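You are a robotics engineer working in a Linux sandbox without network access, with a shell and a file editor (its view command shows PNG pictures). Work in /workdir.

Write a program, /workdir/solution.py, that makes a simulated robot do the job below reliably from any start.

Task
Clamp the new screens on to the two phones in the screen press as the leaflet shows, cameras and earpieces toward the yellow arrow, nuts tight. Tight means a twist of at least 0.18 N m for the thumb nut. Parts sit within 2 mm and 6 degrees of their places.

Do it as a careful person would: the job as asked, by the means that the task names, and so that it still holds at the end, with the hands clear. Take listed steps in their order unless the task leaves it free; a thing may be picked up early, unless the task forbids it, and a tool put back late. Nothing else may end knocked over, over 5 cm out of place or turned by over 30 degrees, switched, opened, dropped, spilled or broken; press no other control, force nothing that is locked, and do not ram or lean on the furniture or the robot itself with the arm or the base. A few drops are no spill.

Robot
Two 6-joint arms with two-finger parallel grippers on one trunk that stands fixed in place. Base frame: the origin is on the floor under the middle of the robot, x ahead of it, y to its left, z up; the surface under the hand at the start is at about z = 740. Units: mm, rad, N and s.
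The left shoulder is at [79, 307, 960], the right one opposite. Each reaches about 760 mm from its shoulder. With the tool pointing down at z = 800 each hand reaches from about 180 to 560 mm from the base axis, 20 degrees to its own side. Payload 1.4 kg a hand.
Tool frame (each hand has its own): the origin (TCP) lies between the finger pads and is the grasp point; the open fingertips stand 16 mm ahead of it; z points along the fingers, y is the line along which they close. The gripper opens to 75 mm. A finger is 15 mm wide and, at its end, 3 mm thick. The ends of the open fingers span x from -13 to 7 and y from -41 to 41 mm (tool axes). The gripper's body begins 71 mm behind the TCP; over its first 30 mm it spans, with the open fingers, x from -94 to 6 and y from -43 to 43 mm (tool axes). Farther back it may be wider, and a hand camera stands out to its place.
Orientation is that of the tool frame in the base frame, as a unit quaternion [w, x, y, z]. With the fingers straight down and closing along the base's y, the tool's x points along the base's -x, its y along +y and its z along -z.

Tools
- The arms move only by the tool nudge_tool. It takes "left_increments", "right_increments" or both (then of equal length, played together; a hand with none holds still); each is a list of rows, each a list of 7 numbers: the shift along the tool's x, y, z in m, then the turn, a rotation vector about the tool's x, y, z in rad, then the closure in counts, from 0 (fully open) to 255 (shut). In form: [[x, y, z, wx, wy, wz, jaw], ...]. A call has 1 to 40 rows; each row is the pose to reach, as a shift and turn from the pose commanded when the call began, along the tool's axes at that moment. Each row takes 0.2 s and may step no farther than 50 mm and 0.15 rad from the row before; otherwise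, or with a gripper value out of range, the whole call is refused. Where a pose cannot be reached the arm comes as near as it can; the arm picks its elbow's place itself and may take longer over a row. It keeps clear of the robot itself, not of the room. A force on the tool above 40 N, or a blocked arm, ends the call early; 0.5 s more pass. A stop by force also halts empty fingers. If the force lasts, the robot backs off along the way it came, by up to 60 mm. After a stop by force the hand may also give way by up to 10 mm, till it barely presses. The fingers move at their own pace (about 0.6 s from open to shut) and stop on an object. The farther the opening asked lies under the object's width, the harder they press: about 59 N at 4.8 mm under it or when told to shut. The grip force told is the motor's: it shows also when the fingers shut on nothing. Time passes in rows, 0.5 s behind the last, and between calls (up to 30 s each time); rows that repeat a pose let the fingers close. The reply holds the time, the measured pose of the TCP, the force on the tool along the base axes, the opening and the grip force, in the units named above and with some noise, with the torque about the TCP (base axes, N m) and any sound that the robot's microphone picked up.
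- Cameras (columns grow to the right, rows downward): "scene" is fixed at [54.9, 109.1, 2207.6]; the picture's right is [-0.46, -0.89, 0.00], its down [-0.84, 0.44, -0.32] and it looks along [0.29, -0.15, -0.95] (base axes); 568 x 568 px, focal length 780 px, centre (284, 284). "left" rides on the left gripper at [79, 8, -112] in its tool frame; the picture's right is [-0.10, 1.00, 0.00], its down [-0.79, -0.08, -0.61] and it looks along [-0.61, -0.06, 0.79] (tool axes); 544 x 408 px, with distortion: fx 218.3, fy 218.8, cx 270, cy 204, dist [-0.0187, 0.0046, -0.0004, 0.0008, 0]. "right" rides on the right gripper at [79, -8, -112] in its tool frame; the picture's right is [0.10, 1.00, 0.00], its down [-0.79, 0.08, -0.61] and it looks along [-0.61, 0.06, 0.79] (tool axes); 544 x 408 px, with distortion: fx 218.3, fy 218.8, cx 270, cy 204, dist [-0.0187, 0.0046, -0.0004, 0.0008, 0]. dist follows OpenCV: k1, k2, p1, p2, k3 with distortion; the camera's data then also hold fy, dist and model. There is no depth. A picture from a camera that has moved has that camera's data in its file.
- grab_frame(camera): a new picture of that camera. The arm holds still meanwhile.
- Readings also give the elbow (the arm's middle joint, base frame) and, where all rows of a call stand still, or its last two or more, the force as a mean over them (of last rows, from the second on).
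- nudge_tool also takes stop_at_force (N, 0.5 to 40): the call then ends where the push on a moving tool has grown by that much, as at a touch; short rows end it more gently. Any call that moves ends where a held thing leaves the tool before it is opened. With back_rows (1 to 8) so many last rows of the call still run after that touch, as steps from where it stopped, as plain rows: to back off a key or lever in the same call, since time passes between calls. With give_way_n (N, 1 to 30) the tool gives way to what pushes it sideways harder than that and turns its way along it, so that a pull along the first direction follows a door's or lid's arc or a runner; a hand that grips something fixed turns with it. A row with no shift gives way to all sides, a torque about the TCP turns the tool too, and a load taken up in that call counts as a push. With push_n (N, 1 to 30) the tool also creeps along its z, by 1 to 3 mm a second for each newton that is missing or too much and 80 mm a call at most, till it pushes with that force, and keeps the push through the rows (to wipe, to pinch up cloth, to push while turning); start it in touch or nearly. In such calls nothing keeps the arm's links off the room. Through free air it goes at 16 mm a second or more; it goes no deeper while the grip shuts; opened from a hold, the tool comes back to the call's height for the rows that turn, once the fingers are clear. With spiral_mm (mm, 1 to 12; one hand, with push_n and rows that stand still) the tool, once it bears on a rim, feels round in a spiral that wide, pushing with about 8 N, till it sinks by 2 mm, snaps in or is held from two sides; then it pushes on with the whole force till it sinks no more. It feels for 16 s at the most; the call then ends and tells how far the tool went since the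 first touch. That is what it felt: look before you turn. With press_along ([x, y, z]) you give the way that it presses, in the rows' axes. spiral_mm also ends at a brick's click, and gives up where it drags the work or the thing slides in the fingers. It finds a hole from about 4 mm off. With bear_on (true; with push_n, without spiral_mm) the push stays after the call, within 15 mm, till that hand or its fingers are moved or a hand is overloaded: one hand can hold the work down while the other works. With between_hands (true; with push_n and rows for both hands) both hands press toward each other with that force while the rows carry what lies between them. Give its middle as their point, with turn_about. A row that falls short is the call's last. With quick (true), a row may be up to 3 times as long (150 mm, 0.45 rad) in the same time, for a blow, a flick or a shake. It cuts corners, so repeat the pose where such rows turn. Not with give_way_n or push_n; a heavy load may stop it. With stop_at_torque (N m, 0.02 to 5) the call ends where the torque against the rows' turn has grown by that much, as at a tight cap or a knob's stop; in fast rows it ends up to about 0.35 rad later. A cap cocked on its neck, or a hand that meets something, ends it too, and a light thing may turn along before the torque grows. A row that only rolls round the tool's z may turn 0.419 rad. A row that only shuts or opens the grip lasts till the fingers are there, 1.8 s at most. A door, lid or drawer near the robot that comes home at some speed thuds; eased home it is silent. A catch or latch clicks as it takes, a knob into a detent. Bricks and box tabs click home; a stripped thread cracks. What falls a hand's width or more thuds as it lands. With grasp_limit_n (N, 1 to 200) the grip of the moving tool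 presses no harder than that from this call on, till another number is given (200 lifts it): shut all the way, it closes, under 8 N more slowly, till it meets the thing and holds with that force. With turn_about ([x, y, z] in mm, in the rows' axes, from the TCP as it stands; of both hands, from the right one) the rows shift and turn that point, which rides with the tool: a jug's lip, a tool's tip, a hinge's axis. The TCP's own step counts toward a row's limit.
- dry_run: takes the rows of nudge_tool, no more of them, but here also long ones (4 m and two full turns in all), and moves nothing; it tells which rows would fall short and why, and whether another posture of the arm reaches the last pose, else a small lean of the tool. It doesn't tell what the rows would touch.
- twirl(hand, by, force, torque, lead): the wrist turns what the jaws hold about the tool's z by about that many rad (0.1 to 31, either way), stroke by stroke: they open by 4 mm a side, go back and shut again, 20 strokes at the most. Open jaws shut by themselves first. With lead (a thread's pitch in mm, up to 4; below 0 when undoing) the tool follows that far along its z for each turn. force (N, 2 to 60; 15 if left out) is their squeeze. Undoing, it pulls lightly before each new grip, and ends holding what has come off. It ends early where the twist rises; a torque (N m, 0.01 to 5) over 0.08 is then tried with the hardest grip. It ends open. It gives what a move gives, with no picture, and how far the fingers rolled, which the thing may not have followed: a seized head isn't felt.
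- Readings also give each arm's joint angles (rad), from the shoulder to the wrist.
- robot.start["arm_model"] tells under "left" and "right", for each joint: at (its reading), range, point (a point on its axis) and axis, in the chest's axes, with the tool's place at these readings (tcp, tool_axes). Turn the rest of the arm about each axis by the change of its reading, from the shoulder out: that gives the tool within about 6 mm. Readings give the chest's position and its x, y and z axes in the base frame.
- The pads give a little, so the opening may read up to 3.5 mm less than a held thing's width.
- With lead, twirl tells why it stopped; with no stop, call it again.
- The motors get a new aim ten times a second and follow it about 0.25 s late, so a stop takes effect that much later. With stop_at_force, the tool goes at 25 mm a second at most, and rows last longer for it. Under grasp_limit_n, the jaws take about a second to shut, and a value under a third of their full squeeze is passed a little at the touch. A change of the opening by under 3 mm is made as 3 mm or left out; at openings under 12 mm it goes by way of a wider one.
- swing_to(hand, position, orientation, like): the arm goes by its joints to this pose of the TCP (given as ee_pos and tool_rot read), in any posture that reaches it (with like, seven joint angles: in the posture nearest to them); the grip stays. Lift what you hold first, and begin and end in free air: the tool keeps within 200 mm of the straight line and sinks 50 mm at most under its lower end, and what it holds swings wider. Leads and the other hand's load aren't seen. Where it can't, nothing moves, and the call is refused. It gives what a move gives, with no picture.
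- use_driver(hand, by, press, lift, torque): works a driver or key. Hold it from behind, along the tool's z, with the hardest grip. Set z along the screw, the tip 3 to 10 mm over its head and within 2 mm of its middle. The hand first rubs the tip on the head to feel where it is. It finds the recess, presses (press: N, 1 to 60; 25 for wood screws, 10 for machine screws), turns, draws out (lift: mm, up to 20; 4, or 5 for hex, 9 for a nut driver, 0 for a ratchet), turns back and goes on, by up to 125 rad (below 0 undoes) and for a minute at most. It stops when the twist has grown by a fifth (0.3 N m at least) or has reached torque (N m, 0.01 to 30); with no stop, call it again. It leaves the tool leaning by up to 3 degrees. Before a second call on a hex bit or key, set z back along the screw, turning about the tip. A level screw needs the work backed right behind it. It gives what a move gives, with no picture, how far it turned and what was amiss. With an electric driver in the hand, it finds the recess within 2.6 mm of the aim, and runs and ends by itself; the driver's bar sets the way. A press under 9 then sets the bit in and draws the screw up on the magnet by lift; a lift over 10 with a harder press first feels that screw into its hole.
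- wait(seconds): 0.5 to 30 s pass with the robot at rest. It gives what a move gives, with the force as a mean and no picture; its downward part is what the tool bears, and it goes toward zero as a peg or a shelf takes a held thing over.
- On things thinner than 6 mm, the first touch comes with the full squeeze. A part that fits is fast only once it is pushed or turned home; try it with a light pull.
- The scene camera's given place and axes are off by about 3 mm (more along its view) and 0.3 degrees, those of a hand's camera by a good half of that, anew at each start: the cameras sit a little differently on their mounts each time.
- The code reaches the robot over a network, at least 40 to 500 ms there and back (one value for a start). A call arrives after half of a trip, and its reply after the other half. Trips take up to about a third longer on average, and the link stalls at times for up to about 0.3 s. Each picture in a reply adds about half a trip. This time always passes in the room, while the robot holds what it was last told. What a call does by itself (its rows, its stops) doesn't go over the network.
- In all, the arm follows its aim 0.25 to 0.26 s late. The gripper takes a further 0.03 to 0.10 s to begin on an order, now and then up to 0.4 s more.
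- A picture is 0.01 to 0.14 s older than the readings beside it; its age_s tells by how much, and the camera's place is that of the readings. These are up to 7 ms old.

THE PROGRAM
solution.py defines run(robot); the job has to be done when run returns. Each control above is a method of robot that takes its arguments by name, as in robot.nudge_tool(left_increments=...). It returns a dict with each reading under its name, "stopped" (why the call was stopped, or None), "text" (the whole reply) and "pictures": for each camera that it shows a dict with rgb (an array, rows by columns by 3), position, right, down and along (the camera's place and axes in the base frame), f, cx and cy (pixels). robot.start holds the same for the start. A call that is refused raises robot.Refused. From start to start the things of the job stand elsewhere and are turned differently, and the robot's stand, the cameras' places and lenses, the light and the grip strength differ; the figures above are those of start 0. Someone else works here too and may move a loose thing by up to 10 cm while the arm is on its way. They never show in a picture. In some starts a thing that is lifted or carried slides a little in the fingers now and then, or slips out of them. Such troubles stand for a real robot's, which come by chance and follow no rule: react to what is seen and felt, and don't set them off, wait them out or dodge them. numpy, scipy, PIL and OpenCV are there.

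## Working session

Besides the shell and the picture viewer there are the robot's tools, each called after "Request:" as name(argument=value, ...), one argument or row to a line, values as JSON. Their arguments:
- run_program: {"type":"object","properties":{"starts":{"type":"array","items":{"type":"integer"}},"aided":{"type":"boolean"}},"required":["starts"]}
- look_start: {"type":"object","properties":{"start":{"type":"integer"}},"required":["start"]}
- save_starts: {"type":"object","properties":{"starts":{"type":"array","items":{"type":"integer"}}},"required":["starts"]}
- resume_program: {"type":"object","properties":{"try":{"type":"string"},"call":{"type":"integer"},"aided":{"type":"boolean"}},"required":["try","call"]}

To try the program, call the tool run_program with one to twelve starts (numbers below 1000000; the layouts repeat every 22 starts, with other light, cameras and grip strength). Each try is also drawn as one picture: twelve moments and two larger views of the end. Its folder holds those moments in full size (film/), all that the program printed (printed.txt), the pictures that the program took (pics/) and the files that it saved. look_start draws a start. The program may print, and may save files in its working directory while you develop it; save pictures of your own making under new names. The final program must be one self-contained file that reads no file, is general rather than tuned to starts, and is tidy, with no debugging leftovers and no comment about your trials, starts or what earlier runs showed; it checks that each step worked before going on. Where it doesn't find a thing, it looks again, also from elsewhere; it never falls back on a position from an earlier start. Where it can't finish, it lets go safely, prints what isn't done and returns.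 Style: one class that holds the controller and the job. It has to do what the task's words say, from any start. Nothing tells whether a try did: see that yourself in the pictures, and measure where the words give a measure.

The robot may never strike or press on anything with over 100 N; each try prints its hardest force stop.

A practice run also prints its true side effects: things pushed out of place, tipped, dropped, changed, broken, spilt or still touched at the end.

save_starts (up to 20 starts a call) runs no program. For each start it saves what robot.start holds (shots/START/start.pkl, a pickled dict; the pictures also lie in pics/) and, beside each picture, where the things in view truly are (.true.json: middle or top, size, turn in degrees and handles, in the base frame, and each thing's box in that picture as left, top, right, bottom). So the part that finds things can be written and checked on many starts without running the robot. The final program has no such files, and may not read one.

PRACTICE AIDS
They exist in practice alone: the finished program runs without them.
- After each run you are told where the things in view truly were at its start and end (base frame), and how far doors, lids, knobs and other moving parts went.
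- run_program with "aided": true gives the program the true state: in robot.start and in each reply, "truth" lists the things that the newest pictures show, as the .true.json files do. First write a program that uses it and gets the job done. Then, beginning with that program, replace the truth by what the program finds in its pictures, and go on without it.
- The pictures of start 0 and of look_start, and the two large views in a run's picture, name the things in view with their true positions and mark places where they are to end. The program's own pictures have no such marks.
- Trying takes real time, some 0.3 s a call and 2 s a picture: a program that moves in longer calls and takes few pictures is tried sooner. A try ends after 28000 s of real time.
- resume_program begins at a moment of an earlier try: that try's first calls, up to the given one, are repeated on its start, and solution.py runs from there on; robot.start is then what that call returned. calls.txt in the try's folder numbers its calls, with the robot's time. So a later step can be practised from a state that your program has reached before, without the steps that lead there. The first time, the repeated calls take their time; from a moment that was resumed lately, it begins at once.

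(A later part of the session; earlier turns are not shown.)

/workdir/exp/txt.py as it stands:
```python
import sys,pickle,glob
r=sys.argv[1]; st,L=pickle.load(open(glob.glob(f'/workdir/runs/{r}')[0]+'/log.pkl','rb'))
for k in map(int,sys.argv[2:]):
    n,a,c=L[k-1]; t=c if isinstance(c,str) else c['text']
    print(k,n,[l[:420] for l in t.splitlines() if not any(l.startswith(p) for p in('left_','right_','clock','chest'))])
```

Request:
run_program(
  starts=[89,100,96,98,90,102,109,93,105,94,88,91],
)

```text
start 89: the program ran to its end; ended at 1818 s after 684 calls; force stops 0; side effects: none; picture: runs/048_start89/film.png
truly, at the start (base frame, mm): screen press middle [402.0, -222.0, 777.0], turned -108.0 degrees; blue phone mould middle [486.0, -87.0, 756.0], turned -103.0 degrees; screenless blue phone middle [365.0, 64.0, 760.0], turned -109.0 degrees; black phone screen middle [509.0, 14.0, 758.0], turned -109.0 degrees; pressure pad middle [320.0, -35.0, 749.0], turned 78.0 degrees; pressure bar middle [199.0, -189.0, 751.0], turned -14.0 degrees; red phone mould middle [381.0, -387.0, 756.0], turned -105.0 degrees; screenless red phone middle [183.0, -513.0, 760.0], turned -93.0 degrees; white phone screen middle [335.0, -520.0, 758.0], turned -93.0 degrees; pressure pad middle [212.0, -352.0, 749.0], turned 71.0 degrees; pressure bar middle [263.0, -197.0, 751.0], turned -15.0 degrees; thumb nut middle [563.0, -258.0, 754.0], turned -25.0 degrees; thumb nut middle [601.0, -141.0, 754.0], turned 163.0 degrees; thumb nut middle [615.0, -438.0, 754.0], turned 153.0 degrees; thumb nut middle [521.0, -473.0, 754.0], turned -90.0 degrees; beige parts mat middle [259.0, -516.0, 751.0], turned -93.0 degrees
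truly, at the end (base frame, mm): screen press middle [402.0, -222.0, 777.0], turned -108.0 degrees; blue phone mould middle [416.0, -179.0, 770.0], turned -108.0 degrees; screenless blue phone middle [416.0, -179.0, 771.0], turned -108.0 degrees; black phone screen middle [416.0, -179.0, 775.0], turned -108.0 degrees; pressure pad middle [416.0, -179.0, 780.0], turned 72.0 degrees; pressure bar middle [389.0, -266.0, 788.0], turned -108.0 degrees; red phone mould middle [388.0, -266.0, 770.0], turned -107.0 degrees; screenless red phone middle [387.0, -265.0, 771.0], turned -107.0 degrees; white phone screen middle [387.0, -266.0, 775.0], turned -108.0 degrees; pressure pad middle [388.0, -265.0, 780.0], turned 73.0 degrees; pressure bar middle [417.0, -178.0, 789.0], turned -108.0 degrees; thumb nut middle [492.0, -203.0, 801.0], turned 136.0 degrees; thumb nut middle [340.0, -154.0, 802.0], turned 147.0 degrees; thumb nut middle [464.0, -290.0, 801.0], turned 87.0 degrees; thumb nut middle [312.0, -242.0, 802.0], turned 157.0 degrees; beige parts mat middle [259.0, -516.0, 751.0], turned -93.0 degrees
truly, parts that move: return box inner wall turns from 90 (shut) to 0 (open) degrees: 0 at the start, 0 to 0 on the way, 0 at the end
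Trying again: the pad is not where it was.
Both screens are clamped on, and all four nuts are tight.
calls 684 real 3375 cpu 95

start 100: the program ran to its end; ended at 965 s after 273 calls; force stops 0; side effects: none; picture: runs/048_start100/film.png
truly, at the start (base frame, mm): screen press middle [392.0, -173.0, 766.0], turned -103.0 degrees; blue phone mould middle [459.0, -11.0, 745.0], turned -84.0 degrees; screenless blue phone middle [310.0, 146.0, 749.0], turned -93.0 degrees; black phone screen middle [462.0, 138.0, 747.0], turned -93.0 degrees; pressure pad middle [284.0, 39.0, 738.0], turned 84.0 degrees; pressure bar middle [193.0, -131.0, 740.0], turned -6.0 degrees; red phone mould middle [461.0, -357.0, 745.0], turned 78.0 degrees; screenless red phone middle [285.0, -445.0, 749.0], turned -95.0 degrees; white phone screen middle [436.0, -459.0, 747.0], turned -95.0 degrees; pressure pad middle [238.0, -308.0, 738.0], turned -100.0 degrees; pressure bar middle [254.0, -150.0, 740.0], turned -9.0 degrees; thumb nut middle [585.0, 91.0, 743.0], turned -99.0 degrees; thumb nut middle [573.0, -149.0, 743.0], turned 171.0 degrees; thumb nut middle [529.0, -211.0, 743.0], turned 148.0 degrees; thumb nut middle [531.0, -270.0, 743.0], turned -103.0 degrees; return box right front ear middle [335.0, 394.0, 736.0], turned to 0.0 degrees (shut 90.0, open 0.0)
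truly, at the end (base frame, mm): screen press middle [392.0, -173.0, 766.0], turned -103.0 degrees; blue phone mould middle [402.0, -129.0, 759.0], turned -103.0 degrees; screenless blue phone middle [402.0, -129.0, 760.0], turned -103.0 degrees; black phone screen middle [402.0, -129.0, 765.0], turned -103.0 degrees; pressure pad middle [402.0, -129.0, 770.0], turned 78.0 degrees; pressure bar middle [193.0, -131.0, 740.0], turned -6.0 degrees; red phone mould middle [382.0, -218.0, 759.0], turned 77.0 degrees; screenless red phone middle [382.0, -218.0, 760.0], turned -103.0 degrees; white phone screen middle [382.0, -218.0, 765.0], turned -103.0 degrees; pressure pad middle [382.0, -218.0, 769.0], turned -102.0 degrees; pressure bar middle [382.0, -217.0, 778.0], turned -103.0 degrees; thumb nut middle [585.0, 91.0, 743.0], turned -99.0 degrees; thumb nut middle [573.0, -149.0, 743.0], turned 171.0 degrees; thumb nut middle [529.0, -211.0, 743.0], turned 148.0 degrees; thumb nut middle [531.0, -270.0, 743.0], turned -103.0 degrees; return box right front ear middle [335.0, 394.0, 736.0], turned to 0.0 degrees (shut 90.0, open 0.0)
truly, parts that move: return box right front ear turns from 90 (shut) to 0 (open) degrees: 0 at the start, 0 to 0 on the way, 0 at the end
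Trying again: the blue mould is not where it was.
Trying again: the left arm fell short.
Trying again: neither hand can get at the bar.
Trying again: neither hand can get at the bar.
Trying again: neither hand can get at the bar.
Trying again: neither hand can get at the bar.
Trying again: neither hand can get at the bar.
Trying again: neither hand can get at the bar.
Trying again: neither hand can get at the bar.
Trying again: neither hand can get at the bar.
Trying again: neither hand can get at the bar.
Trying again: neither hand can get at the bar.
Trying again: neither hand can get at the bar.
Giving up: neither hand can get at the bar.
Not in place: bar, nut, nut, nut, nut
Nuts that are not tight: 4
calls 273 real 1879 cpu 869

start 96: the program ran to its end; ended at 2109 s after 778 calls; force stops 0; side effects: none; picture: runs/048_start96/film.png
truly, at the start (base frame, mm): screen press middle [485.0, -144.0, 766.0], turned -105.0 degrees; blue phone mould middle [553.0, 13.0, 745.0], turned -104.0 degrees; screenless blue phone middle [459.0, 165.0, 749.0], turned -106.0 degrees; black phone screen middle [605.0, 122.0, 747.0], turned -106.0 degrees; pressure pad middle [382.0, 58.0, 738.0], turned -101.0 degrees; pressure bar middle [293.0, -101.0, 739.0], turned -10.0 degrees; red phone mould middle [487.0, -297.0, 745.0], turned -104.0 degrees; screenless red phone middle [304.0, -424.0, 749.0], turned -102.0 degrees; white phone screen middle [453.0, -456.0, 747.0], turned -102.0 degrees; pressure pad middle [312.0, -292.0, 738.0], turned -102.0 degrees; pressure bar middle [347.0, -101.0, 739.0], turned -14.0 degrees; thumb nut middle [681.0, -38.0, 742.0], turned 97.0 degrees; thumb nut middle [649.0, -168.0, 742.0], turned -122.0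 degrees; thumb nut middle [614.0, -404.0, 742.0], turned 4.0 degrees; thumb nut middle [613.0, -244.0, 742.0], turned -168.0 degrees; beige parts mat middle [378.0, -440.0, 740.0], turned -102.0 degrees
truly, at the end (base frame, mm): screen press middle [485.0, -144.0, 766.0], turned -105.0 degrees; blue phone mould middle [497.0, -99.0, 759.0], turned -106.0 degrees; screenless blue phone middle [497.0, -99.0, 760.0], turned -106.0 degrees; black phone screen middle [497.0, -99.0, 764.0], turned -106.0 degrees; pressure pad middle [497.0, -99.0, 769.0], turned -106.0 degrees; pressure bar middle [473.0, -188.0, 777.0], turned -106.0 degrees; red phone mould middle [472.0, -189.0, 759.0], turned -106.0 degrees; screenless red phone middle [472.0, -188.0, 760.0], turned -106.0 degrees; white phone screen middle [472.0, -188.0, 764.0], turned -106.0 degrees; pressure pad middle [472.0, -188.0, 769.0], turned -105.0 degrees; pressure bar middle [497.0, -100.0, 777.0], turned -106.0 degrees; thumb nut middle [421.0, -78.0, 790.0], turned 84.0 degrees; thumb nut middle [575.0, -121.0, 790.0], turned 152.0 degrees; thumb nut middle [396.0, -167.0, 790.0], turned 0.0 degrees; thumb nut middle [550.0, -210.0, 790.0], turned 91.0 degrees; beige parts mat middle [378.0, -440.0, 740.0], turned -102.0 degrees
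truly, parts that move: return box right front ear turns from 90 (shut) to 0 (open) degrees: 0 at the start, 0 to 0 on the way, 0 at the end
Both screens are clamped on, and all four nuts are tight.
calls 778 real 3777 cpu 133

start 98: the program ran to its end; ended at 1983 s after 789 calls; force stops 0; side effects: none; picture: runs/048_start98/film.png
truly, at the start (base frame, mm): screen press middle [490.0, -179.0, 764.0], turned -99.0 degrees; blue phone mould middle [549.0, -40.0, 744.0], turned -101.0 degrees; screenless blue phone middle [405.0, 99.0, 747.0], turned -102.0 degrees; black phone screen middle [554.0, 66.0, 745.0], turned -102.0 degrees; pressure pad middle [341.0, -4.0, 737.0], turned -99.0 degrees; pressure bar middle [274.0, -137.0, 738.0], turned -12.0 degrees; red phone mould middle [497.0, -348.0, 744.0], turned -100.0 degrees; screenless red phone middle [351.0, -430.0, 747.0], turned -111.0 degrees; white phone screen middle [492.0, -485.0, 745.0], turned -111.0 degrees; pressure pad middle [312.0, -306.0, 737.0], turned -94.0 degrees; pressure bar middle [338.0, -146.0, 738.0], turned -6.0 degrees; thumb nut middle [707.0, 100.0, 741.0], turned -164.0 degrees; thumb nut middle [670.0, 40.0, 741.0], turned 86.0 degrees; thumb nut middle [642.0, -164.0, 741.0], turned -99.0 degrees; thumb nut middle [628.0, -242.0, 741.0], turned -113.0 degrees; return box right front ear middle [446.0, 379.0, 735.0], turned to 0.0 degrees (shut 90.0, open 0.0)
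truly, at the end (base frame, mm): screen press middle [490.0, -179.0, 764.0], turned -99.0 degrees; blue phone mould middle [496.0, -134.0, 758.0], turned -99.0 degrees; screenless blue phone middle [496.0, -134.0, 758.0], turned -99.0 degrees; black phone screen middle [496.0, -134.0, 763.0], turned -99.0 degrees; pressure pad middle [496.0, -134.0, 768.0], turned -99.0 degrees; pressure bar middle [482.0, -224.0, 776.0], turned -99.0 degrees; red phone mould middle [482.0, -225.0, 758.0], turned -99.0 degrees; screenless red phone middle [482.0, -224.0, 758.0], turned -99.0 degrees; white phone screen middle [482.0, -225.0, 763.0], turned -100.0 degrees; pressure pad middle [482.0, -224.0, 768.0], turned -99.0 degrees; pressure bar middle [496.0, -134.0, 776.0], turned -99.0 degrees; thumb nut middle [418.0, -121.0, 789.0], turned 121.0 degrees; thumb nut middle [403.0, -212.0, 789.0], turned -6.0 degrees; thumb nut middle [576.0, -146.0, 789.0], turned -175.0 degrees; thumb nut middle [561.0, -237.0, 789.0], turned 160.0 degrees; beige parts mat middle [422.0, -457.0, 739.0], turned -111.0 degrees
truly, parts that move: return box right front ear turns from 90 (shut) to 0 (open) degrees: 0 at the start, 0 to 0 on the way, 0 at the end
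Both screens are clamped on, and all four nuts are tight.
calls 789 real 3760 cpu 140

start 90: the program ran to its end; ended at 1865 s after 665 calls; force stops 0; side effects: none; picture: runs/048_start90/film.png
truly, at the start (base frame, mm): screen press middle [411.0, -141.0, 767.0], turned -94.0 degrees; blue phone mould middle [449.0, 20.0, 746.0], turned -94.0 degrees; screenless blue phone middle [284.0, 141.0, 750.0], turned -84.0 degrees; black phone screen middle [435.0, 158.0, 748.0], turned -84.0 degrees; pressure pad middle [274.0, 29.0, 739.0], turned -93.0 degrees; pressure bar middle [206.0, -111.0, 740.0], turned -7.0 degrees; red phone mould middle [436.0, -286.0, 746.0], turned -91.0 degrees; screenless red phone middle [300.0, -415.0, 750.0], turned -96.0 degrees; white phone screen middle [452.0, -431.0, 748.0], turned -96.0 degrees; pressure pad middle [263.0, -320.0, 739.0], turned -93.0 degrees; pressure bar middle [266.0, -136.0, 740.0], turned -3.0 degrees; thumb nut middle [558.0, -65.0, 743.0], turned -65.0 degrees; thumb nut middle [564.0, -147.0, 743.0], turned -59.0 degrees; thumb nut middle [645.0, 123.0, 743.0], turned 75.0 degrees; thumb nut middle [549.0, -222.0, 743.0], turned -84.0 degrees; brown parts mat middle [359.0, 149.0, 741.0], turned -84.0 degrees
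truly, at the end (base frame, mm): screen press middle [411.0, -141.0, 767.0], turned -94.0 degrees; blue phone mould middle [414.0, -96.0, 760.0], turned -94.0 degrees; screenless blue phone middle [414.0, -96.0, 761.0], turned -94.0 degrees; black phone screen middle [414.0, -96.0, 765.0], turned -94.0 degrees; pressure pad middle [414.0, -95.0, 770.0], turned -94.0 degrees; pressure bar middle [414.0, -95.0, 778.0], turned -94.0 degrees; red phone mould middle [407.0, -188.0, 760.0], turned -94.0 degrees; screenless red phone middle [407.0, -187.0, 761.0], turned -94.0 degrees; white phone screen middle [407.0, -187.0, 765.0], turned -94.0 degrees; pressure pad middle [407.0, -187.0, 770.0], turned -94.0 degrees; pressure bar middle [408.0, -188.0, 778.0], turned -94.0 degrees; thumb nut middle [494.0, -102.0, 791.0], turned -162.0 degrees; thumb nut middle [328.0, -181.0, 791.0], turned 6.0 degrees; thumb nut middle [335.0, -90.0, 791.0], turned 118.0 degrees; thumb nut middle [487.0, -193.0, 791.0], turned 106.0 degrees; return box right front ear middle [298.0, 424.0, 737.0], turned to 0.0 degrees (shut 90.0, open 0.0)
truly, parts that move: return box right front ear turns from 90 (shut) to 0 (open) degrees: 0 at the start, 0 to 0 on the way, 0 at the end
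Trying again: the right arm fell short.
Both screens are clamped on, and all four nuts are tight.
calls 665 real 3433 cpu 99

start 102: the program ran to its end; ended at 491 s after 187 calls; force stops 0; side effects: none; picture: runs/048_start102/film.png
truly, at the start (base frame, mm): screen press middle [484.0, -128.0, 780.0], turned -101.0 degrees; blue phone mould middle [574.0, 43.0, 759.0], turned -111.0 degrees; screenless blue phone middle [486.0, 191.0, 763.0], turned -98.0 degrees; black phone screen middle [637.0, 169.0, 761.0], turned -98.0 degrees; pressure pad middle [365.0, 85.0, 752.0], turned -72.0 degrees; pressure bar middle [297.0, -122.0, 754.0], turned 173.0 degrees; red phone mould middle [527.0, -290.0, 759.0], turned -92.0 degrees; screenless red phone middle [312.0, -401.0, 763.0], turned -94.0 degrees; white phone screen middle [463.0, -410.0, 761.0], turned -94.0 degrees; pressure pad middle [301.0, -293.0, 752.0], turned -92.0 degrees; pressure bar middle [347.0, -106.0, 754.0], turned -5.0 degrees; thumb nut middle [674.0, -56.0, 757.0], turned -102.0 degrees; thumb nut middle [650.0, -113.0, 757.0], turned -116.0 degrees; thumb nut middle [629.0, -189.0, 757.0], turned -117.0 degrees; thumb nut middle [588.0, -438.0, 757.0], turned -16.0 degrees; beige parts mat middle [387.0, -406.0, 754.0], turned -94.0 degrees
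truly, at the end (base frame, mm): screen press middle [484.0, -128.0, 780.0], turned -101.0 degrees; blue phone mould middle [492.0, -82.0, 773.0], turned -101.0 degrees; screenless blue phone middle [492.0, -83.0, 774.0], turned -101.0 degrees; black phone screen middle [637.0, 169.0, 761.0], turned -98.0 degrees; pressure pad middle [365.0, 85.0, 752.0], turned -72.0 degrees; pressure bar middle [297.0, -122.0, 754.0], turned 173.0 degrees; red phone mould middle [475.0, -173.0, 773.0], turned -101.0 degrees; screenless red phone middle [476.0, -173.0, 774.0], turned -101.0 degrees; white phone screen middle [475.0, -173.0, 779.0], turned -101.0 degrees; pressure pad middle [301.0, -293.0, 752.0], turned -92.0 degrees; pressure bar middle [347.0, -106.0, 754.0], turned -5.0 degrees; thumb nut middle [674.0, -56.0, 757.0], turned -102.0 degrees; thumb nut middle [650.0, -113.0, 757.0], turned -116.0 degrees; thumb nut middle [629.0, -189.0, 757.0], turned -117.0 degrees; thumb nut middle [588.0, -438.0, 757.0], turned -16.0 degrees; beige parts mat middle [387.0, -406.0, 754.0], turned -94.0 degrees
truly, parts that move: return box right front ear turns from 90 (shut) to 0 (open) degrees: 0 at the start, 0 to 0 on the way, 0 at the end
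Trying again: neither hand can get at the black screen.
Trying again: neither hand can get at the black screen.
Trying again: neither hand can get at the black screen.
Trying again: neither hand can get at the black screen.
Trying again: neither hand can get at the black screen.
Trying again: neither hand can get at the black screen.
Trying again: neither hand can get at the black screen.
Trying again: neither hand can get at the black screen.
Trying again: neither hand can get at the black screen.
Trying again: neither hand can get at the black screen.
Trying again: neither hand can get at the black screen.
Trying again: neither hand can get at the black screen.
Giving up: neither hand can get at the black screen.
Not in place: pad, pad, black screen, bar, bar, nut, nut, nut, nut
Nuts that are not tight: 4
calls 187 real 602 cpu 81

start 109: the program ran to its end; ended at 2316 s after 895 calls; force stops 0; side effects: none; picture: runs/048_start109/film.png
truly, at the start (base frame, mm): screen press middle [500.0, -105.0, 776.0], turned -96.0 degrees; blue phone mould middle [549.0, 57.0, 755.0], turned -96.0 degrees; screenless blue phone middle [452.0, 217.0, 759.0], turned -101.0 degrees; black phone screen middle [601.0, 188.0, 757.0], turned -101.0 degrees; pressure pad middle [363.0, 91.0, 748.0], turned -117.0 degrees; pressure bar middle [296.0, -91.0, 749.0], turned -3.0 degrees; red phone mould middle [503.0, -277.0, 755.0], turned -99.0 degrees; screenless red phone middle [421.0, -395.0, 759.0], turned -92.0 degrees; white phone screen middle [573.0, -400.0, 757.0], turned -92.0 degrees; pressure pad middle [316.0, -250.0, 748.0], turned -102.0 degrees; pressure bar middle [350.0, -95.0, 749.0], turned -9.0 degrees; thumb nut middle [665.0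, -40.0, 752.0], turned -81.0 degrees; thumb nut middle [650.0, -130.0, 752.0], turned -76.0 degrees; thumb nut middle [678.0, 46.0, 752.0], turned -114.0 degrees; thumb nut middle [659.0, -258.0, 752.0], turned 163.0 degrees; green cable box middle [431.0, 356.0, 756.0], turned -99.0 degrees
truly, at the end (base frame, mm): screen press middle [500.0, -105.0, 776.0], turned -96.0 degrees; blue phone mould middle [505.0, -59.0, 769.0], turned -97.0 degrees; screenless blue phone middle [504.0, -59.0, 770.0], turned -97.0 degrees; black phone screen middle [505.0, -59.0, 774.0], turned -97.0 degrees; pressure pad middle [504.0, -59.0, 779.0], turned -97.0 degrees; pressure bar middle [505.0, -59.0, 787.0], turned -97.0 degrees; red phone mould middle [494.0, -151.0, 769.0], turned -96.0 degrees; screenless red phone middle [494.0, -151.0, 770.0], turned -96.0 degrees; white phone screen middle [495.0, -151.0, 774.0], turned -96.0 degrees; pressure pad middle [494.0, -151.0, 779.0], turned -97.0 degrees; pressure bar middle [494.0, -151.0, 787.0], turned -96.0 degrees; thumb nut middle [585.0, -68.0, 800.0], turned -166.0 degrees; thumb nut middle [574.0, -159.0, 800.0], turned -131.0 degrees; thumb nut middle [426.0, -50.0, 800.0], turned -142.0 degrees; thumb nut middle [415.0, -142.0, 800.0], turned 140.0 degrees; green cable box middle [431.0, 356.0, 756.0], turned -99.0 degrees
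truly, parts that move: return box right front ear turns from 90 (shut) to 0 (open) degrees: 0 at the start, 0 to 0 on the way, 0 at the end
Trying again: the earpiece is at the other end.
Both screens are clamped on, and all four nuts are tight.
calls 895 real 4257 cpu 202

start 93: the program ran to its end; ended at 1837 s after 735 calls; force stops 0; side effects: none; picture: runs/048_start93/film.png
truly, at the start (base frame, mm): screen press middle [494.0, -185.0, 762.0], turned -102.0 degrees; blue phone mould middle [552.0, -34.0, 741.0], turned -97.0 degrees; screenless blue phone middle [423.0, 151.0, 745.0], turned -108.0 degrees; black phone screen middle [567.0, 104.0, 743.0], turned -108.0 degrees; pressure pad middle [378.0, 1.0, 734.0], turned -96.0 degrees; pressure bar middle [283.0, -152.0, 736.0], turned -19.0 degrees; red phone mould middle [478.0, -358.0, 741.0], turned -108.0 degrees; screenless red phone middle [281.0, -423.0, 745.0], turned -103.0 degrees; white phone screen middle [429.0, -457.0, 743.0], turned -103.0 degrees; pressure pad middle [306.0, -318.0, 734.0], turned -109.0 degrees; pressure bar middle [349.0, -158.0, 736.0], turned -14.0 degrees; thumb nut middle [682.0, -111.0, 739.0], turned -114.0 degrees; thumb nut middle [643.0, -191.0, 739.0], turned -109.0 degrees; thumb nut middle [645.0, -477.0, 739.0], turned 106.0 degrees; thumb nut middle [620.0, -370.0, 739.0], turned 126.0 degrees; beige parts mat middle [355.0, -440.0, 736.0], turned -103.0 degrees
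truly, at the end (base frame, mm): screen press middle [494.0, -185.0, 762.0], turned -102.0 degrees; blue phone mould middle [503.0, -140.0, 755.0], turned -102.0 degrees; screenless blue phone middle [503.0, -141.0, 756.0], turned -102.0 degrees; black phone screen middle [503.0, -141.0, 761.0], turned -102.0 degrees; pressure pad middle [502.0, -140.0, 765.0], turned -102.0 degrees; pressure bar middle [483.0, -230.0, 774.0], turned -102.0 degrees; red phone mould middle [483.0, -231.0, 755.0], turned -102.0 degrees; screenless red phone middle [483.0, -231.0, 756.0], turned -102.0 degrees; white phone screen middle [484.0, -230.0, 761.0], turned -102.0 degrees; pressure pad middle [483.0, -230.0, 765.0], turned -102.0 degrees; pressure bar middle [503.0, -140.0, 774.0], turned -102.0 degrees; thumb nut middle [425.0, -124.0, 787.0], turned -149.0 degrees; thumb nut middle [582.0, -157.0, 787.0], turned 169.0 degrees; thumb nut middle [406.0, -214.0, 787.0], turned 83.0 degrees; thumb nut middle [562.0, -247.0, 787.0], turned 75.0 degrees; beige parts mat middle [355.0, -440.0, 736.0], turned -103.0 degrees
truly, parts that move: return box right front ear turns from 90 (shut) to 0 (open) degrees: 0 at the start, 0 to 0 on the way, 0 at the end
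Both screens are clamped on, and all four nuts are tight.
calls 735 real 3425 cpu 128

start 105: the program ran to its end; ended at 2199 s after 897 calls; force stops 0; side effects: none; picture: runs/048_start105/film.png
truly, at the start (base frame, mm): screen press middle [508.0, -99.0, 771.0], turned -96.0 degrees; blue phone mould middle [537.0, 44.0, 750.0], turned -95.0 degrees; screenless blue phone middle [411.0, 183.0, 754.0], turned -92.0 degrees; black phone screen middle [563.0, 178.0, 752.0], turned -92.0 degrees; pressure pad middle [355.0, 75.0, 743.0], turned 87.0 degrees; pressure bar middle [308.0, -87.0, 744.0], turned -9.0 degrees; red phone mould middle [541.0, -266.0, 750.0], turned -102.0 degrees; screenless red phone middle [402.0, -380.0, 754.0], turned -100.0 degrees; white phone screen middle [552.0, -405.0, 752.0], turned -100.0 degrees; pressure pad middle [355.0, -266.0, 743.0], turned -90.0 degrees; pressure bar middle [360.0, -88.0, 744.0], turned -6.0 degrees; thumb nut middle [637.0, -196.0, 747.0], turned 104.0 degrees; thumb nut middle [684.0, 7.0, 747.0], turned -67.0 degrees; thumb nut middle [674.0, 91.0, 747.0], turned 157.0 degrees; thumb nut middle [662.0, -309.0, 747.0], turned 87.0 degrees; brown parts mat middle [487.0, 181.0, 745.0], turned -92.0 degrees
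truly, at the end (base frame, mm): screen press middle [508.0, -99.0, 771.0], turned -96.0 degrees; blue phone mould middle [512.0, -53.0, 764.0], turned -96.0 degrees; screenless blue phone middle [511.0, -53.0, 765.0], turned -95.0 degrees; black phone screen middle [512.0, -53.0, 769.0], turned -96.0 degrees; pressure pad middle [511.0, -53.0, 774.0], turned 85.0 degrees; pressure bar middle [503.0, -145.0, 782.0], turned -96.0 degrees; red phone mould middle [503.0, -145.0, 764.0], turned -96.0 degrees; screenless red phone middle [503.0, -145.0, 765.0], turned -96.0 degrees; white phone screen middle [502.0, -145.0, 769.0], turned -96.0 degrees; pressure pad middle [502.0, -144.0, 774.0], turned -96.0 degrees; pressure bar middle [512.0, -54.0, 782.0], turned -96.0 degrees; thumb nut middle [583.0, -153.0, 795.0], turned 18.0 degrees; thumb nut middle [592.0, -61.0, 795.0], turned -98.0 degrees; thumb nut middle [433.0, -45.0, 795.0], turned 44.0 degrees; thumb nut middle [423.0, -137.0, 795.0], turned 65.0 degrees; green cable box middle [433.0, 361.0, 751.0], turned -98.0 degrees
truly, parts that move: return box right front ear turns from 90 (shut) to 0 (open) degrees: 0 at the start, 0 to 0 on the way, 0 at the end
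Trying again: the red mould is not where it was.
Both screens are clamped on, and all four nuts are tight.
calls 897 real 3987 cpu 167

start 94: the program ran to its end; ended at 2123 s after 746 calls; force stops 0; side effects: none; picture: runs/048_start94/film.png
truly, at the start (base frame, mm): screen press middle [420.0, -162.0, 780.0], turned -8.0 degrees; blue phone mould middle [502.0, -5.0, 759.0], turned -96.0 degrees; screenless blue phone middle [417.0, 127.0, 763.0], turned -90.0 degrees; black phone screen middle [569.0, 128.0, 761.0], turned -90.0 degrees; pressure pad middle [314.0, 19.0, 752.0], turned -112.0 degrees; pressure bar middle [203.0, -136.0, 754.0], turned -1.0 degrees; red phone mould middle [419.0, -314.0, 759.0], turned -99.0 degrees; screenless red phone middle [247.0, -412.0, 763.0], turned -98.0 degrees; white phone screen middle [398.0, -434.0, 761.0], turned -98.0 degrees; pressure pad middle [221.0, -281.0, 752.0], turned -98.0 degrees; pressure bar middle [291.0, -128.0, 754.0], turned -1.0 degrees; thumb nut middle [579.0, -104.0, 757.0], turned -106.0 degrees; thumb nut middle [547.0, -174.0, 757.0], turned -90.0 degrees; thumb nut middle [560.0, -322.0, 757.0], turned -163.0 degrees; thumb nut middle [439.0, -530.0, 757.0], turned 34.0 degrees; beige parts mat middle [322.0, -423.0, 754.0], turned -98.0 degrees
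truly, at the end (base frame, mm): screen press middle [420.0, -163.0, 780.0], turned -8.0 degrees; blue phone mould middle [374.0, -156.0, 773.0], turned -8.0 degrees; screenless blue phone middle [374.0, -157.0, 774.0], turned -8.0 degrees; black phone screen middle [375.0, -156.0, 778.0], turned -8.0 degrees; pressure pad middle [465.0, -170.0, 783.0], turned 172.0 degrees; pressure bar middle [375.0, -156.0, 791.0], turned 172.0 degrees; red phone mould middle [465.0, -170.0, 773.0], turned -8.0 degrees; screenless red phone middle [465.0, -169.0, 774.0], turned -8.0 degrees; white phone screen middle [465.0, -170.0, 778.0], turned -8.0 degrees; pressure pad middle [374.0, -156.0, 783.0], turned -8.0 degrees; pressure bar middle [465.0, -169.0, 791.0], turned -8.0 degrees; thumb nut middle [477.0, -90.0, 804.0], turned -83.0 degrees; thumb nut middle [386.0, -77.0, 804.0], turned -148.0 degrees; thumb nut middle [454.0, -248.0, 804.0], turned 163.0 degrees; thumb nut middle [363.0, -235.0, 804.0], turned 127.0 degrees; beige parts mat middle [323.0, -423.0, 754.0], turned -98.0 degrees
truly, parts that move: return box right front ear turns from 90 (shut) to 0 (open) degrees: 0 at the start, 0 to 0 on the way, 0 at the end; return box inner wall turns from 90 (shut) to 0 (open) degrees: 0 at the start, 0 to 0 on the way, 0 at the end
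Trying again: stopped in row 14 (right hand): the held thing left the tool; the commanded pose is now the measured one.
Both screens are clamped on, and all four nuts are tight.
calls 746 real 4080 cpu 125

start 88: the program ran to its end; ended at 2087 s after 870 calls; force stops 0; side effects: none; picture: runs/048_start88/film.png
truly, at the start (base frame, mm): screen press middle [492.0, -148.0, 779.0], turned -97.0 degrees; blue phone mould middle [515.0, 20.0, 758.0], turned -92.0 degrees; screenless blue phone middle [349.0, 159.0, 762.0], turned -87.0 degrees; black phone screen middle [501.0, 168.0, 760.0], turned -87.0 degrees; pressure pad middle [340.0, 21.0, 751.0], turned -85.0 degrees; pressure bar middle [278.0, -133.0, 753.0], turned 0.0 degrees; red phone mould middle [524.0, -315.0, 758.0], turned -98.0 degrees; screenless red phone middle [429.0, -431.0, 762.0], turned -102.0 degrees; white phone screen middle [578.0, -463.0, 760.0], turned -102.0 degrees; pressure pad middle [341.0, -296.0, 751.0], turned -81.0 degrees; pressure bar middle [333.0, -136.0, 753.0], turned -3.0 degrees; thumb nut middle [665.0, 45.0, 756.0], turned -115.0 degrees; thumb nut middle [646.0, -8.0, 756.0], turned -46.0 degrees; thumb nut middle [664.0, -205.0, 756.0], turned 51.0 degrees; thumb nut middle [657.0, -312.0, 756.0], turned 178.0 degrees; return box right front ear middle [368.0, 414.0, 749.0], turned to 0.0 degrees (shut 90.0, open 0.0)
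truly, at the end (base frame, mm): screen press middle [492.0, -148.0, 779.0], turned -97.0 degrees; blue phone mould middle [497.0, -103.0, 772.0], turned -97.0 degrees; screenless blue phone middle [496.0, -103.0, 773.0], turned -97.0 degrees; black phone screen middle [496.0, -103.0, 777.0], turned -97.0 degrees; pressure pad middle [497.0, -102.0, 782.0], turned -97.0 degrees; pressure bar middle [486.0, -194.0, 791.0], turned -97.0 degrees; red phone mould middle [487.0, -194.0, 772.0], turned -97.0 degrees; screenless red phone middle [487.0, -194.0, 773.0], turned -97.0 degrees; white phone screen middle [487.0, -194.0, 777.0], turned -97.0 degrees; pressure pad middle [487.0, -194.0, 782.0], turned -97.0 degrees; pressure bar middle [497.0, -103.0, 791.0], turned -97.0 degrees; thumb nut middle [418.0, -93.0, 804.0], turned -138.0 degrees; thumb nut middle [577.0, -112.0, 804.0], turned -92.0 degrees; thumb nut middle [566.0, -203.0, 804.0], turned -40.0 degrees; thumb nut middle [407.0, -185.0, 804.0], turned 140.0 degrees; return box right front ear middle [368.0, 414.0, 749.0], turned to 0.0 degrees (shut 90.0, open 0.0)
truly, parts that move: return box right front ear turns from 90 (shut) to 0 (open) degrees: 0 at the start, 0 to 0 on the way, 0 at the end; return box inner wall turns from 90 (shut) to 0 (open) degrees: 0 at the start, 0 to 0 on the way, 0 at the end
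Both screens are clamped on, and all four nuts are tight.
calls 870 real 3872 cpu 174

start 91: the program ran to its end; ended at 1791 s after 669 calls; force stops 0; side effects: none; picture: runs/048_start91/film.png
truly, at the start (base frame, mm): screen press middle [451.0, -200.0, 775.0], turned -102.0 degrees; blue phone mould middle [542.0, -54.0, 754.0], turned -114.0 degrees; screenless blue phone middle [463.0, 112.0, 758.0], turned -104.0 degrees; black phone screen middle [610.0, 74.0, 756.0], turned -104.0 degrees; pressure pad middle [339.0, -16.0, 747.0], turned -80.0 degrees; pressure bar middle [256.0, -164.0, 748.0], turned -11.0 degrees; red phone mould middle [461.0, -355.0, 754.0], turned -96.0 degrees; screenless red phone middle [256.0, -436.0, 758.0], turned -103.0 degrees; white phone screen middle [404.0, -469.0, 756.0], turned -103.0 degrees; pressure pad middle [252.0, -325.0, 747.0], turned -108.0 degrees; pressure bar middle [311.0, -172.0, 748.0], turned -8.0 degrees; thumb nut middle [606.0, -213.0, 751.0], turned 142.0 degrees; thumb nut middle [596.0, -343.0, 751.0], turned -91.0 degrees; thumb nut middle [584.0, -288.0, 751.0], turned -136.0 degrees; thumb nut middle [541.0, -468.0, 751.0], turned -62.0 degrees; beige parts mat middle [330.0, -452.0, 749.0], turned -103.0 degrees
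truly, at the end (base frame, mm): screen press middle [451.0, -200.0, 775.0], turned -102.0 degrees; blue phone mould middle [461.0, -155.0, 768.0], turned -102.0 degrees; screenless blue phone middle [461.0, -155.0, 769.0], turned -102.0 degrees; black phone screen middle [461.0, -155.0, 773.0], turned -102.0 degrees; pressure pad middle [461.0, -155.0, 778.0], turned -102.0 degrees; pressure bar middle [441.0, -245.0, 786.0], turned -102.0 degrees; red phone mould middle [441.0, -245.0, 768.0], turned -102.0 degrees; screenless red phone middle [441.0, -245.0, 769.0], turned -102.0 degrees; white phone screen middle [441.0, -245.0, 773.0], turned -102.0 degrees; pressure pad middle [441.0, -245.0, 778.0], turned -102.0 degrees; pressure bar middle [461.0, -155.0, 786.0], turned -102.0 degrees; thumb nut middle [539.0, -172.0, 799.0], turned 44.0 degrees; thumb nut middle [520.0, -262.0, 799.0], turned -157.0 degrees; thumb nut middle [383.0, -139.0, 799.0], turned -39.0 degrees; thumb nut middle [363.0, -228.0, 799.0], turned -173.0 degrees; beige parts mat middle [330.0, -452.0, 749.0], turned -103.0 degrees
truly, parts that move: return box inner wall turns from 90 (shut) to 0 (open) degrees: 0 at the start, 0 to 0 on the way, 0 at the end; return box right front ear turns from 90 (shut) to 0 (open) degrees: 0 at the start, 0 to 0 on the way, 0 at the end
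Trying again: the red mould is not where it was.
Both screens are clamped on, and all four nuts are tight.
calls 669 real 3434 cpu 104
```

```bash
cd /workdir && cat brief.sh exp/mkend.py exp/plans.py; grep -n -E "PICK|DRAG|DOWN|TROUBLE|HITCH" runs/048_start100/dev.txt | head -40; echo; grep -n -E "PICK|DRAG|DOWN|TROUBLE|HITCH" runs/048_start102/dev.txt | head -20; ls runs/048_start100 runs/048_start102
```

```text
#!/bin/bash
for r in /workdir/runs/$1*; do echo $r; grep -E "^\[[0-9]+\] [A-Z]|Error" $r/dev.txt | python3 -c "
import sys,re
o=''
for l in sys.stdin:
    l=re.sub(r' F .*| cost.*','',l.strip()); w=l.split()
    if len(w)>1 and w[1]=='PICK': o+='\n'+l.replace('PICK ','')
    elif len(w)>1 and w[1] in('SUNK','LOWERED'): o+=' '+w[1][0]+re.findall(r'-?\d+\.\d*',l)[2]
    elif len(w)>1 and w[1]=='SEATED': o+=' ='+','.join(re.findall(r'-?\d+\.\d*',l))
    else: o+=' | '+l[:150]
print(o[1:])"; done
"""mkend.py RUN method: checkpoint (ck0) at the last call of a planning method"""
from dv import *
import io,contextlib
run=sys.argv[1]; o=load(folder(run)+'/solution.py'); o.checkpoint=lambda j:None; rb=Play(run,int(sys.argv[3]) if len(sys.argv)>3 else 10**6)
def f(s,*a):
    d={k:v for k,v in vars(s).items() if k not in('robot','view')}; d['reply']={k:v for k,v in s.reply.items() if k!='pictures'}
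    pickle.dump(d,open(f'{folder(run)}/ck0.pkl','wb')); print(len(rb.log),file=sys.stderr)
    return getattr(o.Dev,sys.argv[2])(s,*a)
J=type('J',(o.Dev,),{sys.argv[2]:f})
try:
    with contextlib.redirect_stdout(io.StringIO()): o.script(o.restore(J,rb) if o.STATE else J(rb))
except End: pass
"""plans.py RUN CK: load a checkpoint for interactive checks"""
from dv import *
def ck(run,c):
    job=m.Dev.__new__(m.Dev); vars(job).update(pickle.load(open(f'{folder(run)}/ck{c}.pkl','rb'))); m.upgrade(job); job.robot=m.SimpleNamespace(log=[]); return job
39:[14] PICK red mould right lean 5 cost 1 [ 0.9 -0.  18. ] at [ 460.8 -355.9  733.3]
79:[43] PICK blue mould right lean 10 cost 6 [-1.8  0.  18.5] at [453.6  -8.7 733.7]
82:[45] TROUBLE the blue mould is not where it was
140:[48] PICK blue mould right lean 25 cost 25 [-4.5  0.  19. ] at [502.8  32.5 734.2]
179:[76] PICK red phone right lean 5 cost 1 [-0.9  0.  16. ] at [ 285.2 -445.9  744.8]
205:[95] PICK blue phone right lean 10 cost 14 [-1.8  0.  16.5] at [301.  147.9 745.1]
240:[120] PICK white screen right lean 5 cost 1 [-0.9  0.  16.2] at [ 436.7 -458.2  744.8]
267:[139] PICK black screen left lean 25 cost 26 [-4.5  0.  17.2] at [457.  143.7 745.1]
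292:[157] PICK pad right lean 0 cost 4 [ 0.  -0.  17.3] at [278.6  39.1 733.8]
331:[185] PICK pad right lean -10 cost 18 [-1.8  0.  18.3] at [ 235.4 -309.4  733.9]
357:[204] PICK bar right lean 5 cost 1 [-0.9  0.  18.5] at [ 250.1 -150.2  734.2]
390:[228] DRAG bar [ 189.5 -132.3  734.6] [50.  0.]
399:[235] TROUBLE the left arm fell short
401:[236] TROUBLE neither hand can get at the bar
440:[244] TROUBLE neither hand can get at the bar
471:[247] TROUBLE neither hand can get at the bar
501:[250] TROUBLE neither hand can get at the bar
534:[253] TROUBLE neither hand can get at the bar
570:[256] TROUBLE neither hand can get at the bar
609:[259] TROUBLE neither hand can get at the bar
642:[262] TROUBLE neither hand can get at the bar
679:[265] TROUBLE neither hand can get at the bar
713:[268] TROUBLE neither hand can get at the bar
752:[271] TROUBLE neither hand can get at the bar

41:[14] PICK red mould right lean 5 cost 1 [-0.9  0.  18. ] at [ 526.7 -293.5  746.4]
87:[47] PICK blue mould left lean 35 cost 33 [ 6.3 -0.  18.6] at [573.8  41.7 746.7]
142:[86] PICK red phone right lean 5 cost 1 [-0.9  0.  16. ] at [ 308.8 -405.   757.5]
178:[112] PICK blue phone left lean 35 cost 34 [-6.3  0.  16.6] at [487.2 187.2 757.4]
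202:[130] PICK white screen right lean 5 cost 1 [-0.9  0.  16.2] at [ 460.5 -415.4  757.7]
233:[152] TROUBLE neither hand can get at the black screen
238:[155] TROUBLE neither hand can get at the black screen
243:[158] TROUBLE neither hand can get at the black screen
249:[161] TROUBLE neither hand can get at the black screen
254:[164] TROUBLE neither hand can get at the black screen
259:[167] TROUBLE neither hand can get at the black screen
265:[170] TROUBLE neither hand can get at the black screen
270:[173] TROUBLE neither hand can get at the black screen
276:[176] TROUBLE neither hand can get at the black screen
281:[179] TROUBLE neither hand can get at the black screen
287:[182] TROUBLE neither hand can get at the black screen
292:[185] TROUBLE neither hand can get at the black screen
runs/048_start100:
calls.txt
ck120.pkl
ck139.pkl
ck14.pkl
ck157.pkl
ck185.pkl
ck204.pkl
ck43.pkl
ck48.pkl
ck76.pkl
ck95.pkl
dev.txt
film
film.png
log.pkl
pics
printed.txt
solution.py

runs/048_start102:
calls.txt
ck112.pkl
ck130.pkl
ck14.pkl
ck47.pkl
ck86.pkl
dev.txt
film
film.png
log.pkl
pics
printed.txt
solution.py
```

```bash
cd /workdir && sed -n 386,402p runs/048_start100/dev.txt; cd exp; python3 txt.py 048_start100 233 234 235 236 2>&1 | cut -c1-400 | head -40; cat dv.py | head -50
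```

```text
[226]    jaws 44.4 44.5 0.1
[227]       drive r 6 want [  0 -94 -67 161   0   0] miss [ 2 -1  5 -4 -2  1] sag [ 2 -3 -2 -2  3  3]
[228]       see pre:0.71/0 bar:1.00/0 redmou:0.73/0 pad:0.99/0 blumou:0.76/0 pad:1.00/0 nut:0.91/0 
[228] SEATED bar [-0.5  0.4 -0.  -0.   0.2  0.1] F [array([-0.3, -0.6, -2.4]), array([2.1, 0.7, 0.4])]
[228] DRAG bar [ 189.5 -132.3  734.6] [50.  0.]
[229]       drive r 16 want [-768 -433   17  494   27 -477] miss [ -4 -14   5  -8   4  -3] sag [ 2 -3 -2 -2  3  3]
[230]       drive l 31 want [-1552   895  -678  -164   -78  -952] miss [-2 -2  0 -6  3  2] sag [ 0  2 -3  0  3  1]
[231]       see bar:0.96/2 blumou:1.00/0 
[232]       drive l 7 want [ -93  -64  228 -160  -15  -96] miss [-1  5 -4  1  3  1] sag [ 0  2 -3  0  3  1]
[233]       drive l 10 want [  0  29  11 -42   1  -2] miss [-2  3 -3 -1  0 -1] sag [ 0  2 -3  0  3  1]
[234]       see  
[234]    servo tool [ 0.6 -1.1  0.7  0.1  0.   0. ] 0.3
[235]       drive l 18 want [  97   98 -185   96    7   98] miss [-96 -95 183 -95  -3 -97] sag [ 1  1 -2  0  3  1]
[235] TROUBLE the left arm fell short
[236]       drive l 9 want [   1 -123  -92  215    0    1] miss [  0  33  35 -31   8   1] sag [ 1  1 -2  0  3  1]
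[236] TROUBLE neither hand can get at the bar
[237]       drive l 4 want [  0 -32 -39  71   0   0] miss [  0  22  40 -30   8   0] sag [ 1  1 -2  0  3  1]
233 nudge_tool ["left joints allow a turn about the tool's z of: [0.349, -0.349]"]
234 grab_frame ['taken']
235 nudge_tool ["left hand out of reach, approached as far as the arm can: row 5 (row 5: the arm would meet the robot's body; short by 4.0 mm and 0.0 rad)", "left joints allow a turn about the tool's z of: [0.349, 0.0]"]
236 nudge_tool ["left joints allow a turn about the tool's z of: [0.524, -0.524]"]
import sys; sys.path.insert(0,'/workdir/exp')
from replay import *
m=load('/workdir/solution.py'); D=m.DEG
_c={}
def items(s):
    if s not in _c: _c.clear(); _c[s]=pickle.load(open(f'/tmp/ds/{s}.pkl','rb'))
    return _c[s]
def get(s,k,which='after'):
    it=k if isinstance(k,dict) else [i for i in items(s) if i['k']==k][0]
    job=m.Dev.__new__(m.Dev); vars(job).update(pickle.loads(it[which])); pic=decode(it['pic'])
    m.upgrade(job); job.robot=m.SimpleNamespace(log=[],grab_frame=lambda **k:pic)
    for n in job.nodes: vars(n).setdefault('kind',None)
    for a in job.arms:
        if not hasattr(a,'foot'): a.foot=a.tool.parent=job.add_node(None,m.frame(a.shoulder),np.zeros(6)); job.berth=5
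    for t in job.things:
        for p in t.pieces: p.corners=np.array([(x,y,z) for x,y in p.outline for z in (p.bottom,p.top)])
    for t in job.nuts: t.pieces=m.nut_shape()
    for t in job.screens: t.pieces=m.screen_shape(t.name.split()[0])
    arm=[a for a in job.arms if a.name==it['arm']][0]; nj=job.note_joints; job.note_joints=lambda *a:None; view=job.take_view(arm); del job.note_joints
    first=[job.nodes[n] for n in it['first']]
    return job,view,[t for t in first if t.kind!='press'][0],first
def crop(job,view,t,sc=4,size=(150,110),gamma=.6,draw=True):
    M=job.relate(t,view.arm.camera)[0]; P=t.pieces[0].points; uv=m.project(view.picture,m.apply(M,P))
    im=(255*(view.picture['rgb']/255.)**gamma).astype(np.uint8); im=cv2.resize(im,None,fx=sc,fy=sc,interpolation=cv2.INTER_CUBIC)
    if draw:
        for col,Q in(((0,255,0),uv),((255,0,255),m.project(view.picture,m.apply(M,P*(1,1,0))))):
            for x,y in np.round((Q+.5)*sc-.5).astype(int): im[y:y+2,x:x+2]=col
    c=((uv.min(0)+uv.max(0))/2*sc).astype(int); w,h=np.array(size)*sc//2
    return np.pad(im,((h,h),(w,w),(0,0)))[c[1]:c[1]+2*h,c[0]:c[0]+2*w]
def sheet(ims,n=3):
    ims=ims+[ims[0]*0]*(-len(ims)%n); cv2.imwrite('/workdir/v/a.png',np.vstack([np.hstack(ims[i:i+n]) for i in range(0,len(ims),n)])[...,::-1])
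```

```bash
cd /workdir/exp && (timeout 550 python3 mkend.py 048_start102 plan_drag 153 &  timeout 550 python3 mkend.py 048_start100 plan_drag 237; wait)
```

```text
152
228
236
```

```bash
cd /workdir/exp && cat replay.py | head -60; ls; grep -l "fell short" ../runs/*/dev.txt | tr '\n' ' '
```

```text
"""usage: replay.py RUN [call numbers to draw]; replays the log through the program kept in the run folder (or the current one with --cur)."""
import sys,pickle,glob,importlib.util,os
import numpy as np, cv2
def load(path):
    sp=importlib.util.spec_from_file_location('sol',path); m=importlib.util.module_from_spec(sp); sp.loader.exec_module(m); return m
def folder(r): return glob.glob(f'/workdir/runs/{r}*')[0] if not os.path.isdir(f'/workdir/runs/{r}') else f'/workdir/runs/{r}'
def logof(r): return pickle.load(open(folder(r)+'/log.pkl','rb'))
def decode(c): return {**c,'pictures':{a:{**b,'rgb':cv2.imdecode(b['rgb'],1)} for a,b in c['pictures'].items()}}
class End(BaseException): pass
class Play:
    class Refused(Exception): pass
    def __init__(s,r,stop=10**9): s.start,s.all=logof(r); s.log=[]; s.stop=stop
    def __getattr__(s,n):
        def f(**k):
            if len(s.log)>=min(len(s.all),s.stop): raise End
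            m,_,c=s.all[len(s.log)]
            if m!=n: print('diverged at',len(s.log),m,n); raise End
            s.log.append(0)
            if isinstance(c,str): raise s.Refused(c)
            return decode(c)
        return f
def overlay(m,job,view,sc=2):
    im=cv2.resize(np.ascontiguousarray(view.picture['rgb']),None,fx=sc,fy=sc,interpolation=cv2.INTER_CUBIC); dr=job.draw_labels(view)
    for t in job.things:
        if not t.found: continue
        e,_=job.visible_edges(view,t,dr)
        if len(e.points)==0: continue
        M=job.relate(t,view.arm.camera)[0]; uv,_=job.trace(view,M,e.points,e.along); f,o,g=job.match_edges(view,e,M,1.5)
        for a,b,gg in zip(uv,f,g):
            x,y=np.round((a+.5)*sc-.5).astype(int); im[y:y+1+(sc>2),x:x+1+(sc>2)]=(0,255,0) if gg and np.linalg.norm(a-b)<.6 else (255,255,0) if gg else (255,0,255)
    return im
if __name__=='__main__':
    args=[a for a in sys.argv[2:] if not a.startswith('--')]; want=list(map(int,args)); zoom='--zoom' in sys.argv; ims=[]
    if '--raw' in sys.argv:
        _,L=logof(sys.argv[1])
        for k in want:
            while not L[k-1][0]=='grab_frame': k-=1
            sc=4 if zoom else 2; ims.append(cv2.resize(list(decode(L[k-1][2])['pictures'].values())[0]['rgb'],None,fx=sc,fy=sc,interpolation=cv2.INTER_CUBIC))
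    else:
        m=load('/workdir/solution.py'); rb=Play(sys.argv[1],max(want) if want else 10**9)
        class J(m.Dev):
            def track(s,view,*a,**k):
                super().track(view,*a,**k)
                if len(rb.log) in want: ims.append(overlay(m,s,view,4 if zoom else 2))
        job=m.restore(J,rb) if m.STATE else J(rb)
        try: m.script(job)
        except (End,RuntimeError) as e: print('end',repr(e))
        open('/workdir/v/replay.txt','w').write('\n'.join(job.lines)+'\n')
    if ims:
        ims=[im[420:980,720:1440] if zoom else im[:570,130:950] for im in ims]
        if len(ims)>1: ims+=[ims[0]*0]*(len(ims)%2); ims=[np.hstack(ims[i:i+2]) for i in range(0,len(ims),2)]
        cv2.imwrite('/workdir/v/a.png',np.vstack(ims)[...,::-1])
b1.py
b2.py
base.py
c1.py
c2.py
c3.py
c4.py
c5.py
c6.py
c7.py
cal.py
ck.py
dev.py
dg.py
ds.py
dsn.py
dv.py
e1.py
e2.py
e3.py
ed.py
fake.py
g1.py
k1.py
k2.py
k3.py
k4.py
mcache.py
mfeat.py
mkck.py
mkend.py
mrun.py
msee.py
mshow.py
nutcov.py
ov.py
p1.py
p2.py
p3.py
plans.py
q1.py
q2.py
q3.py
r1.py
r10.py
r11.py
r12.py
r2.py
r3.py
r4.py
r5.py
r6.py
r7.py
r8.py
r9.py
replay.py
riser.py
riser2.py
s1.py
s2.py
srch.py
t1.py
t2.py
txt.py
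vis0.py
x1.py
x2.py
x3.py
x4.py
x5.py
x6.py
x7.py
x8.py
x9.py
z.py
z1.py
z2.py
z3.py
z4.py
z5.py
../runs/011_start19/dev.txt ../runs/013_start19/dev.txt ../runs/022_start0/dev.txt ../runs/025_start0/dev.txt ../runs/027_start34/dev.txt ../runs/027_start38/dev.txt ../runs/031_start61/dev.txt ../runs/032_start46/dev.txt ../runs/032_start56/dev.txt ../runs/034_start15/dev.txt ../runs/034_start6/dev.txt ../runs/035_start35/dev.txt ../runs/035_start39/dev.txt ../runs/035_start78/dev.txt ../runs/037_start6/dev.txt ../runs/038_start11/dev.txt ../runs/039_start10/dev.txt ../runs/039_start8/dev.txt ../runs/045_start12/dev.txt ../runs/045_start19/dev.txt ../runs/045_start2/dev.txt ../runs/046_start6/dev.txt ../runs/048_start100/dev.txt ../runs/048_start90/dev.txt 
```

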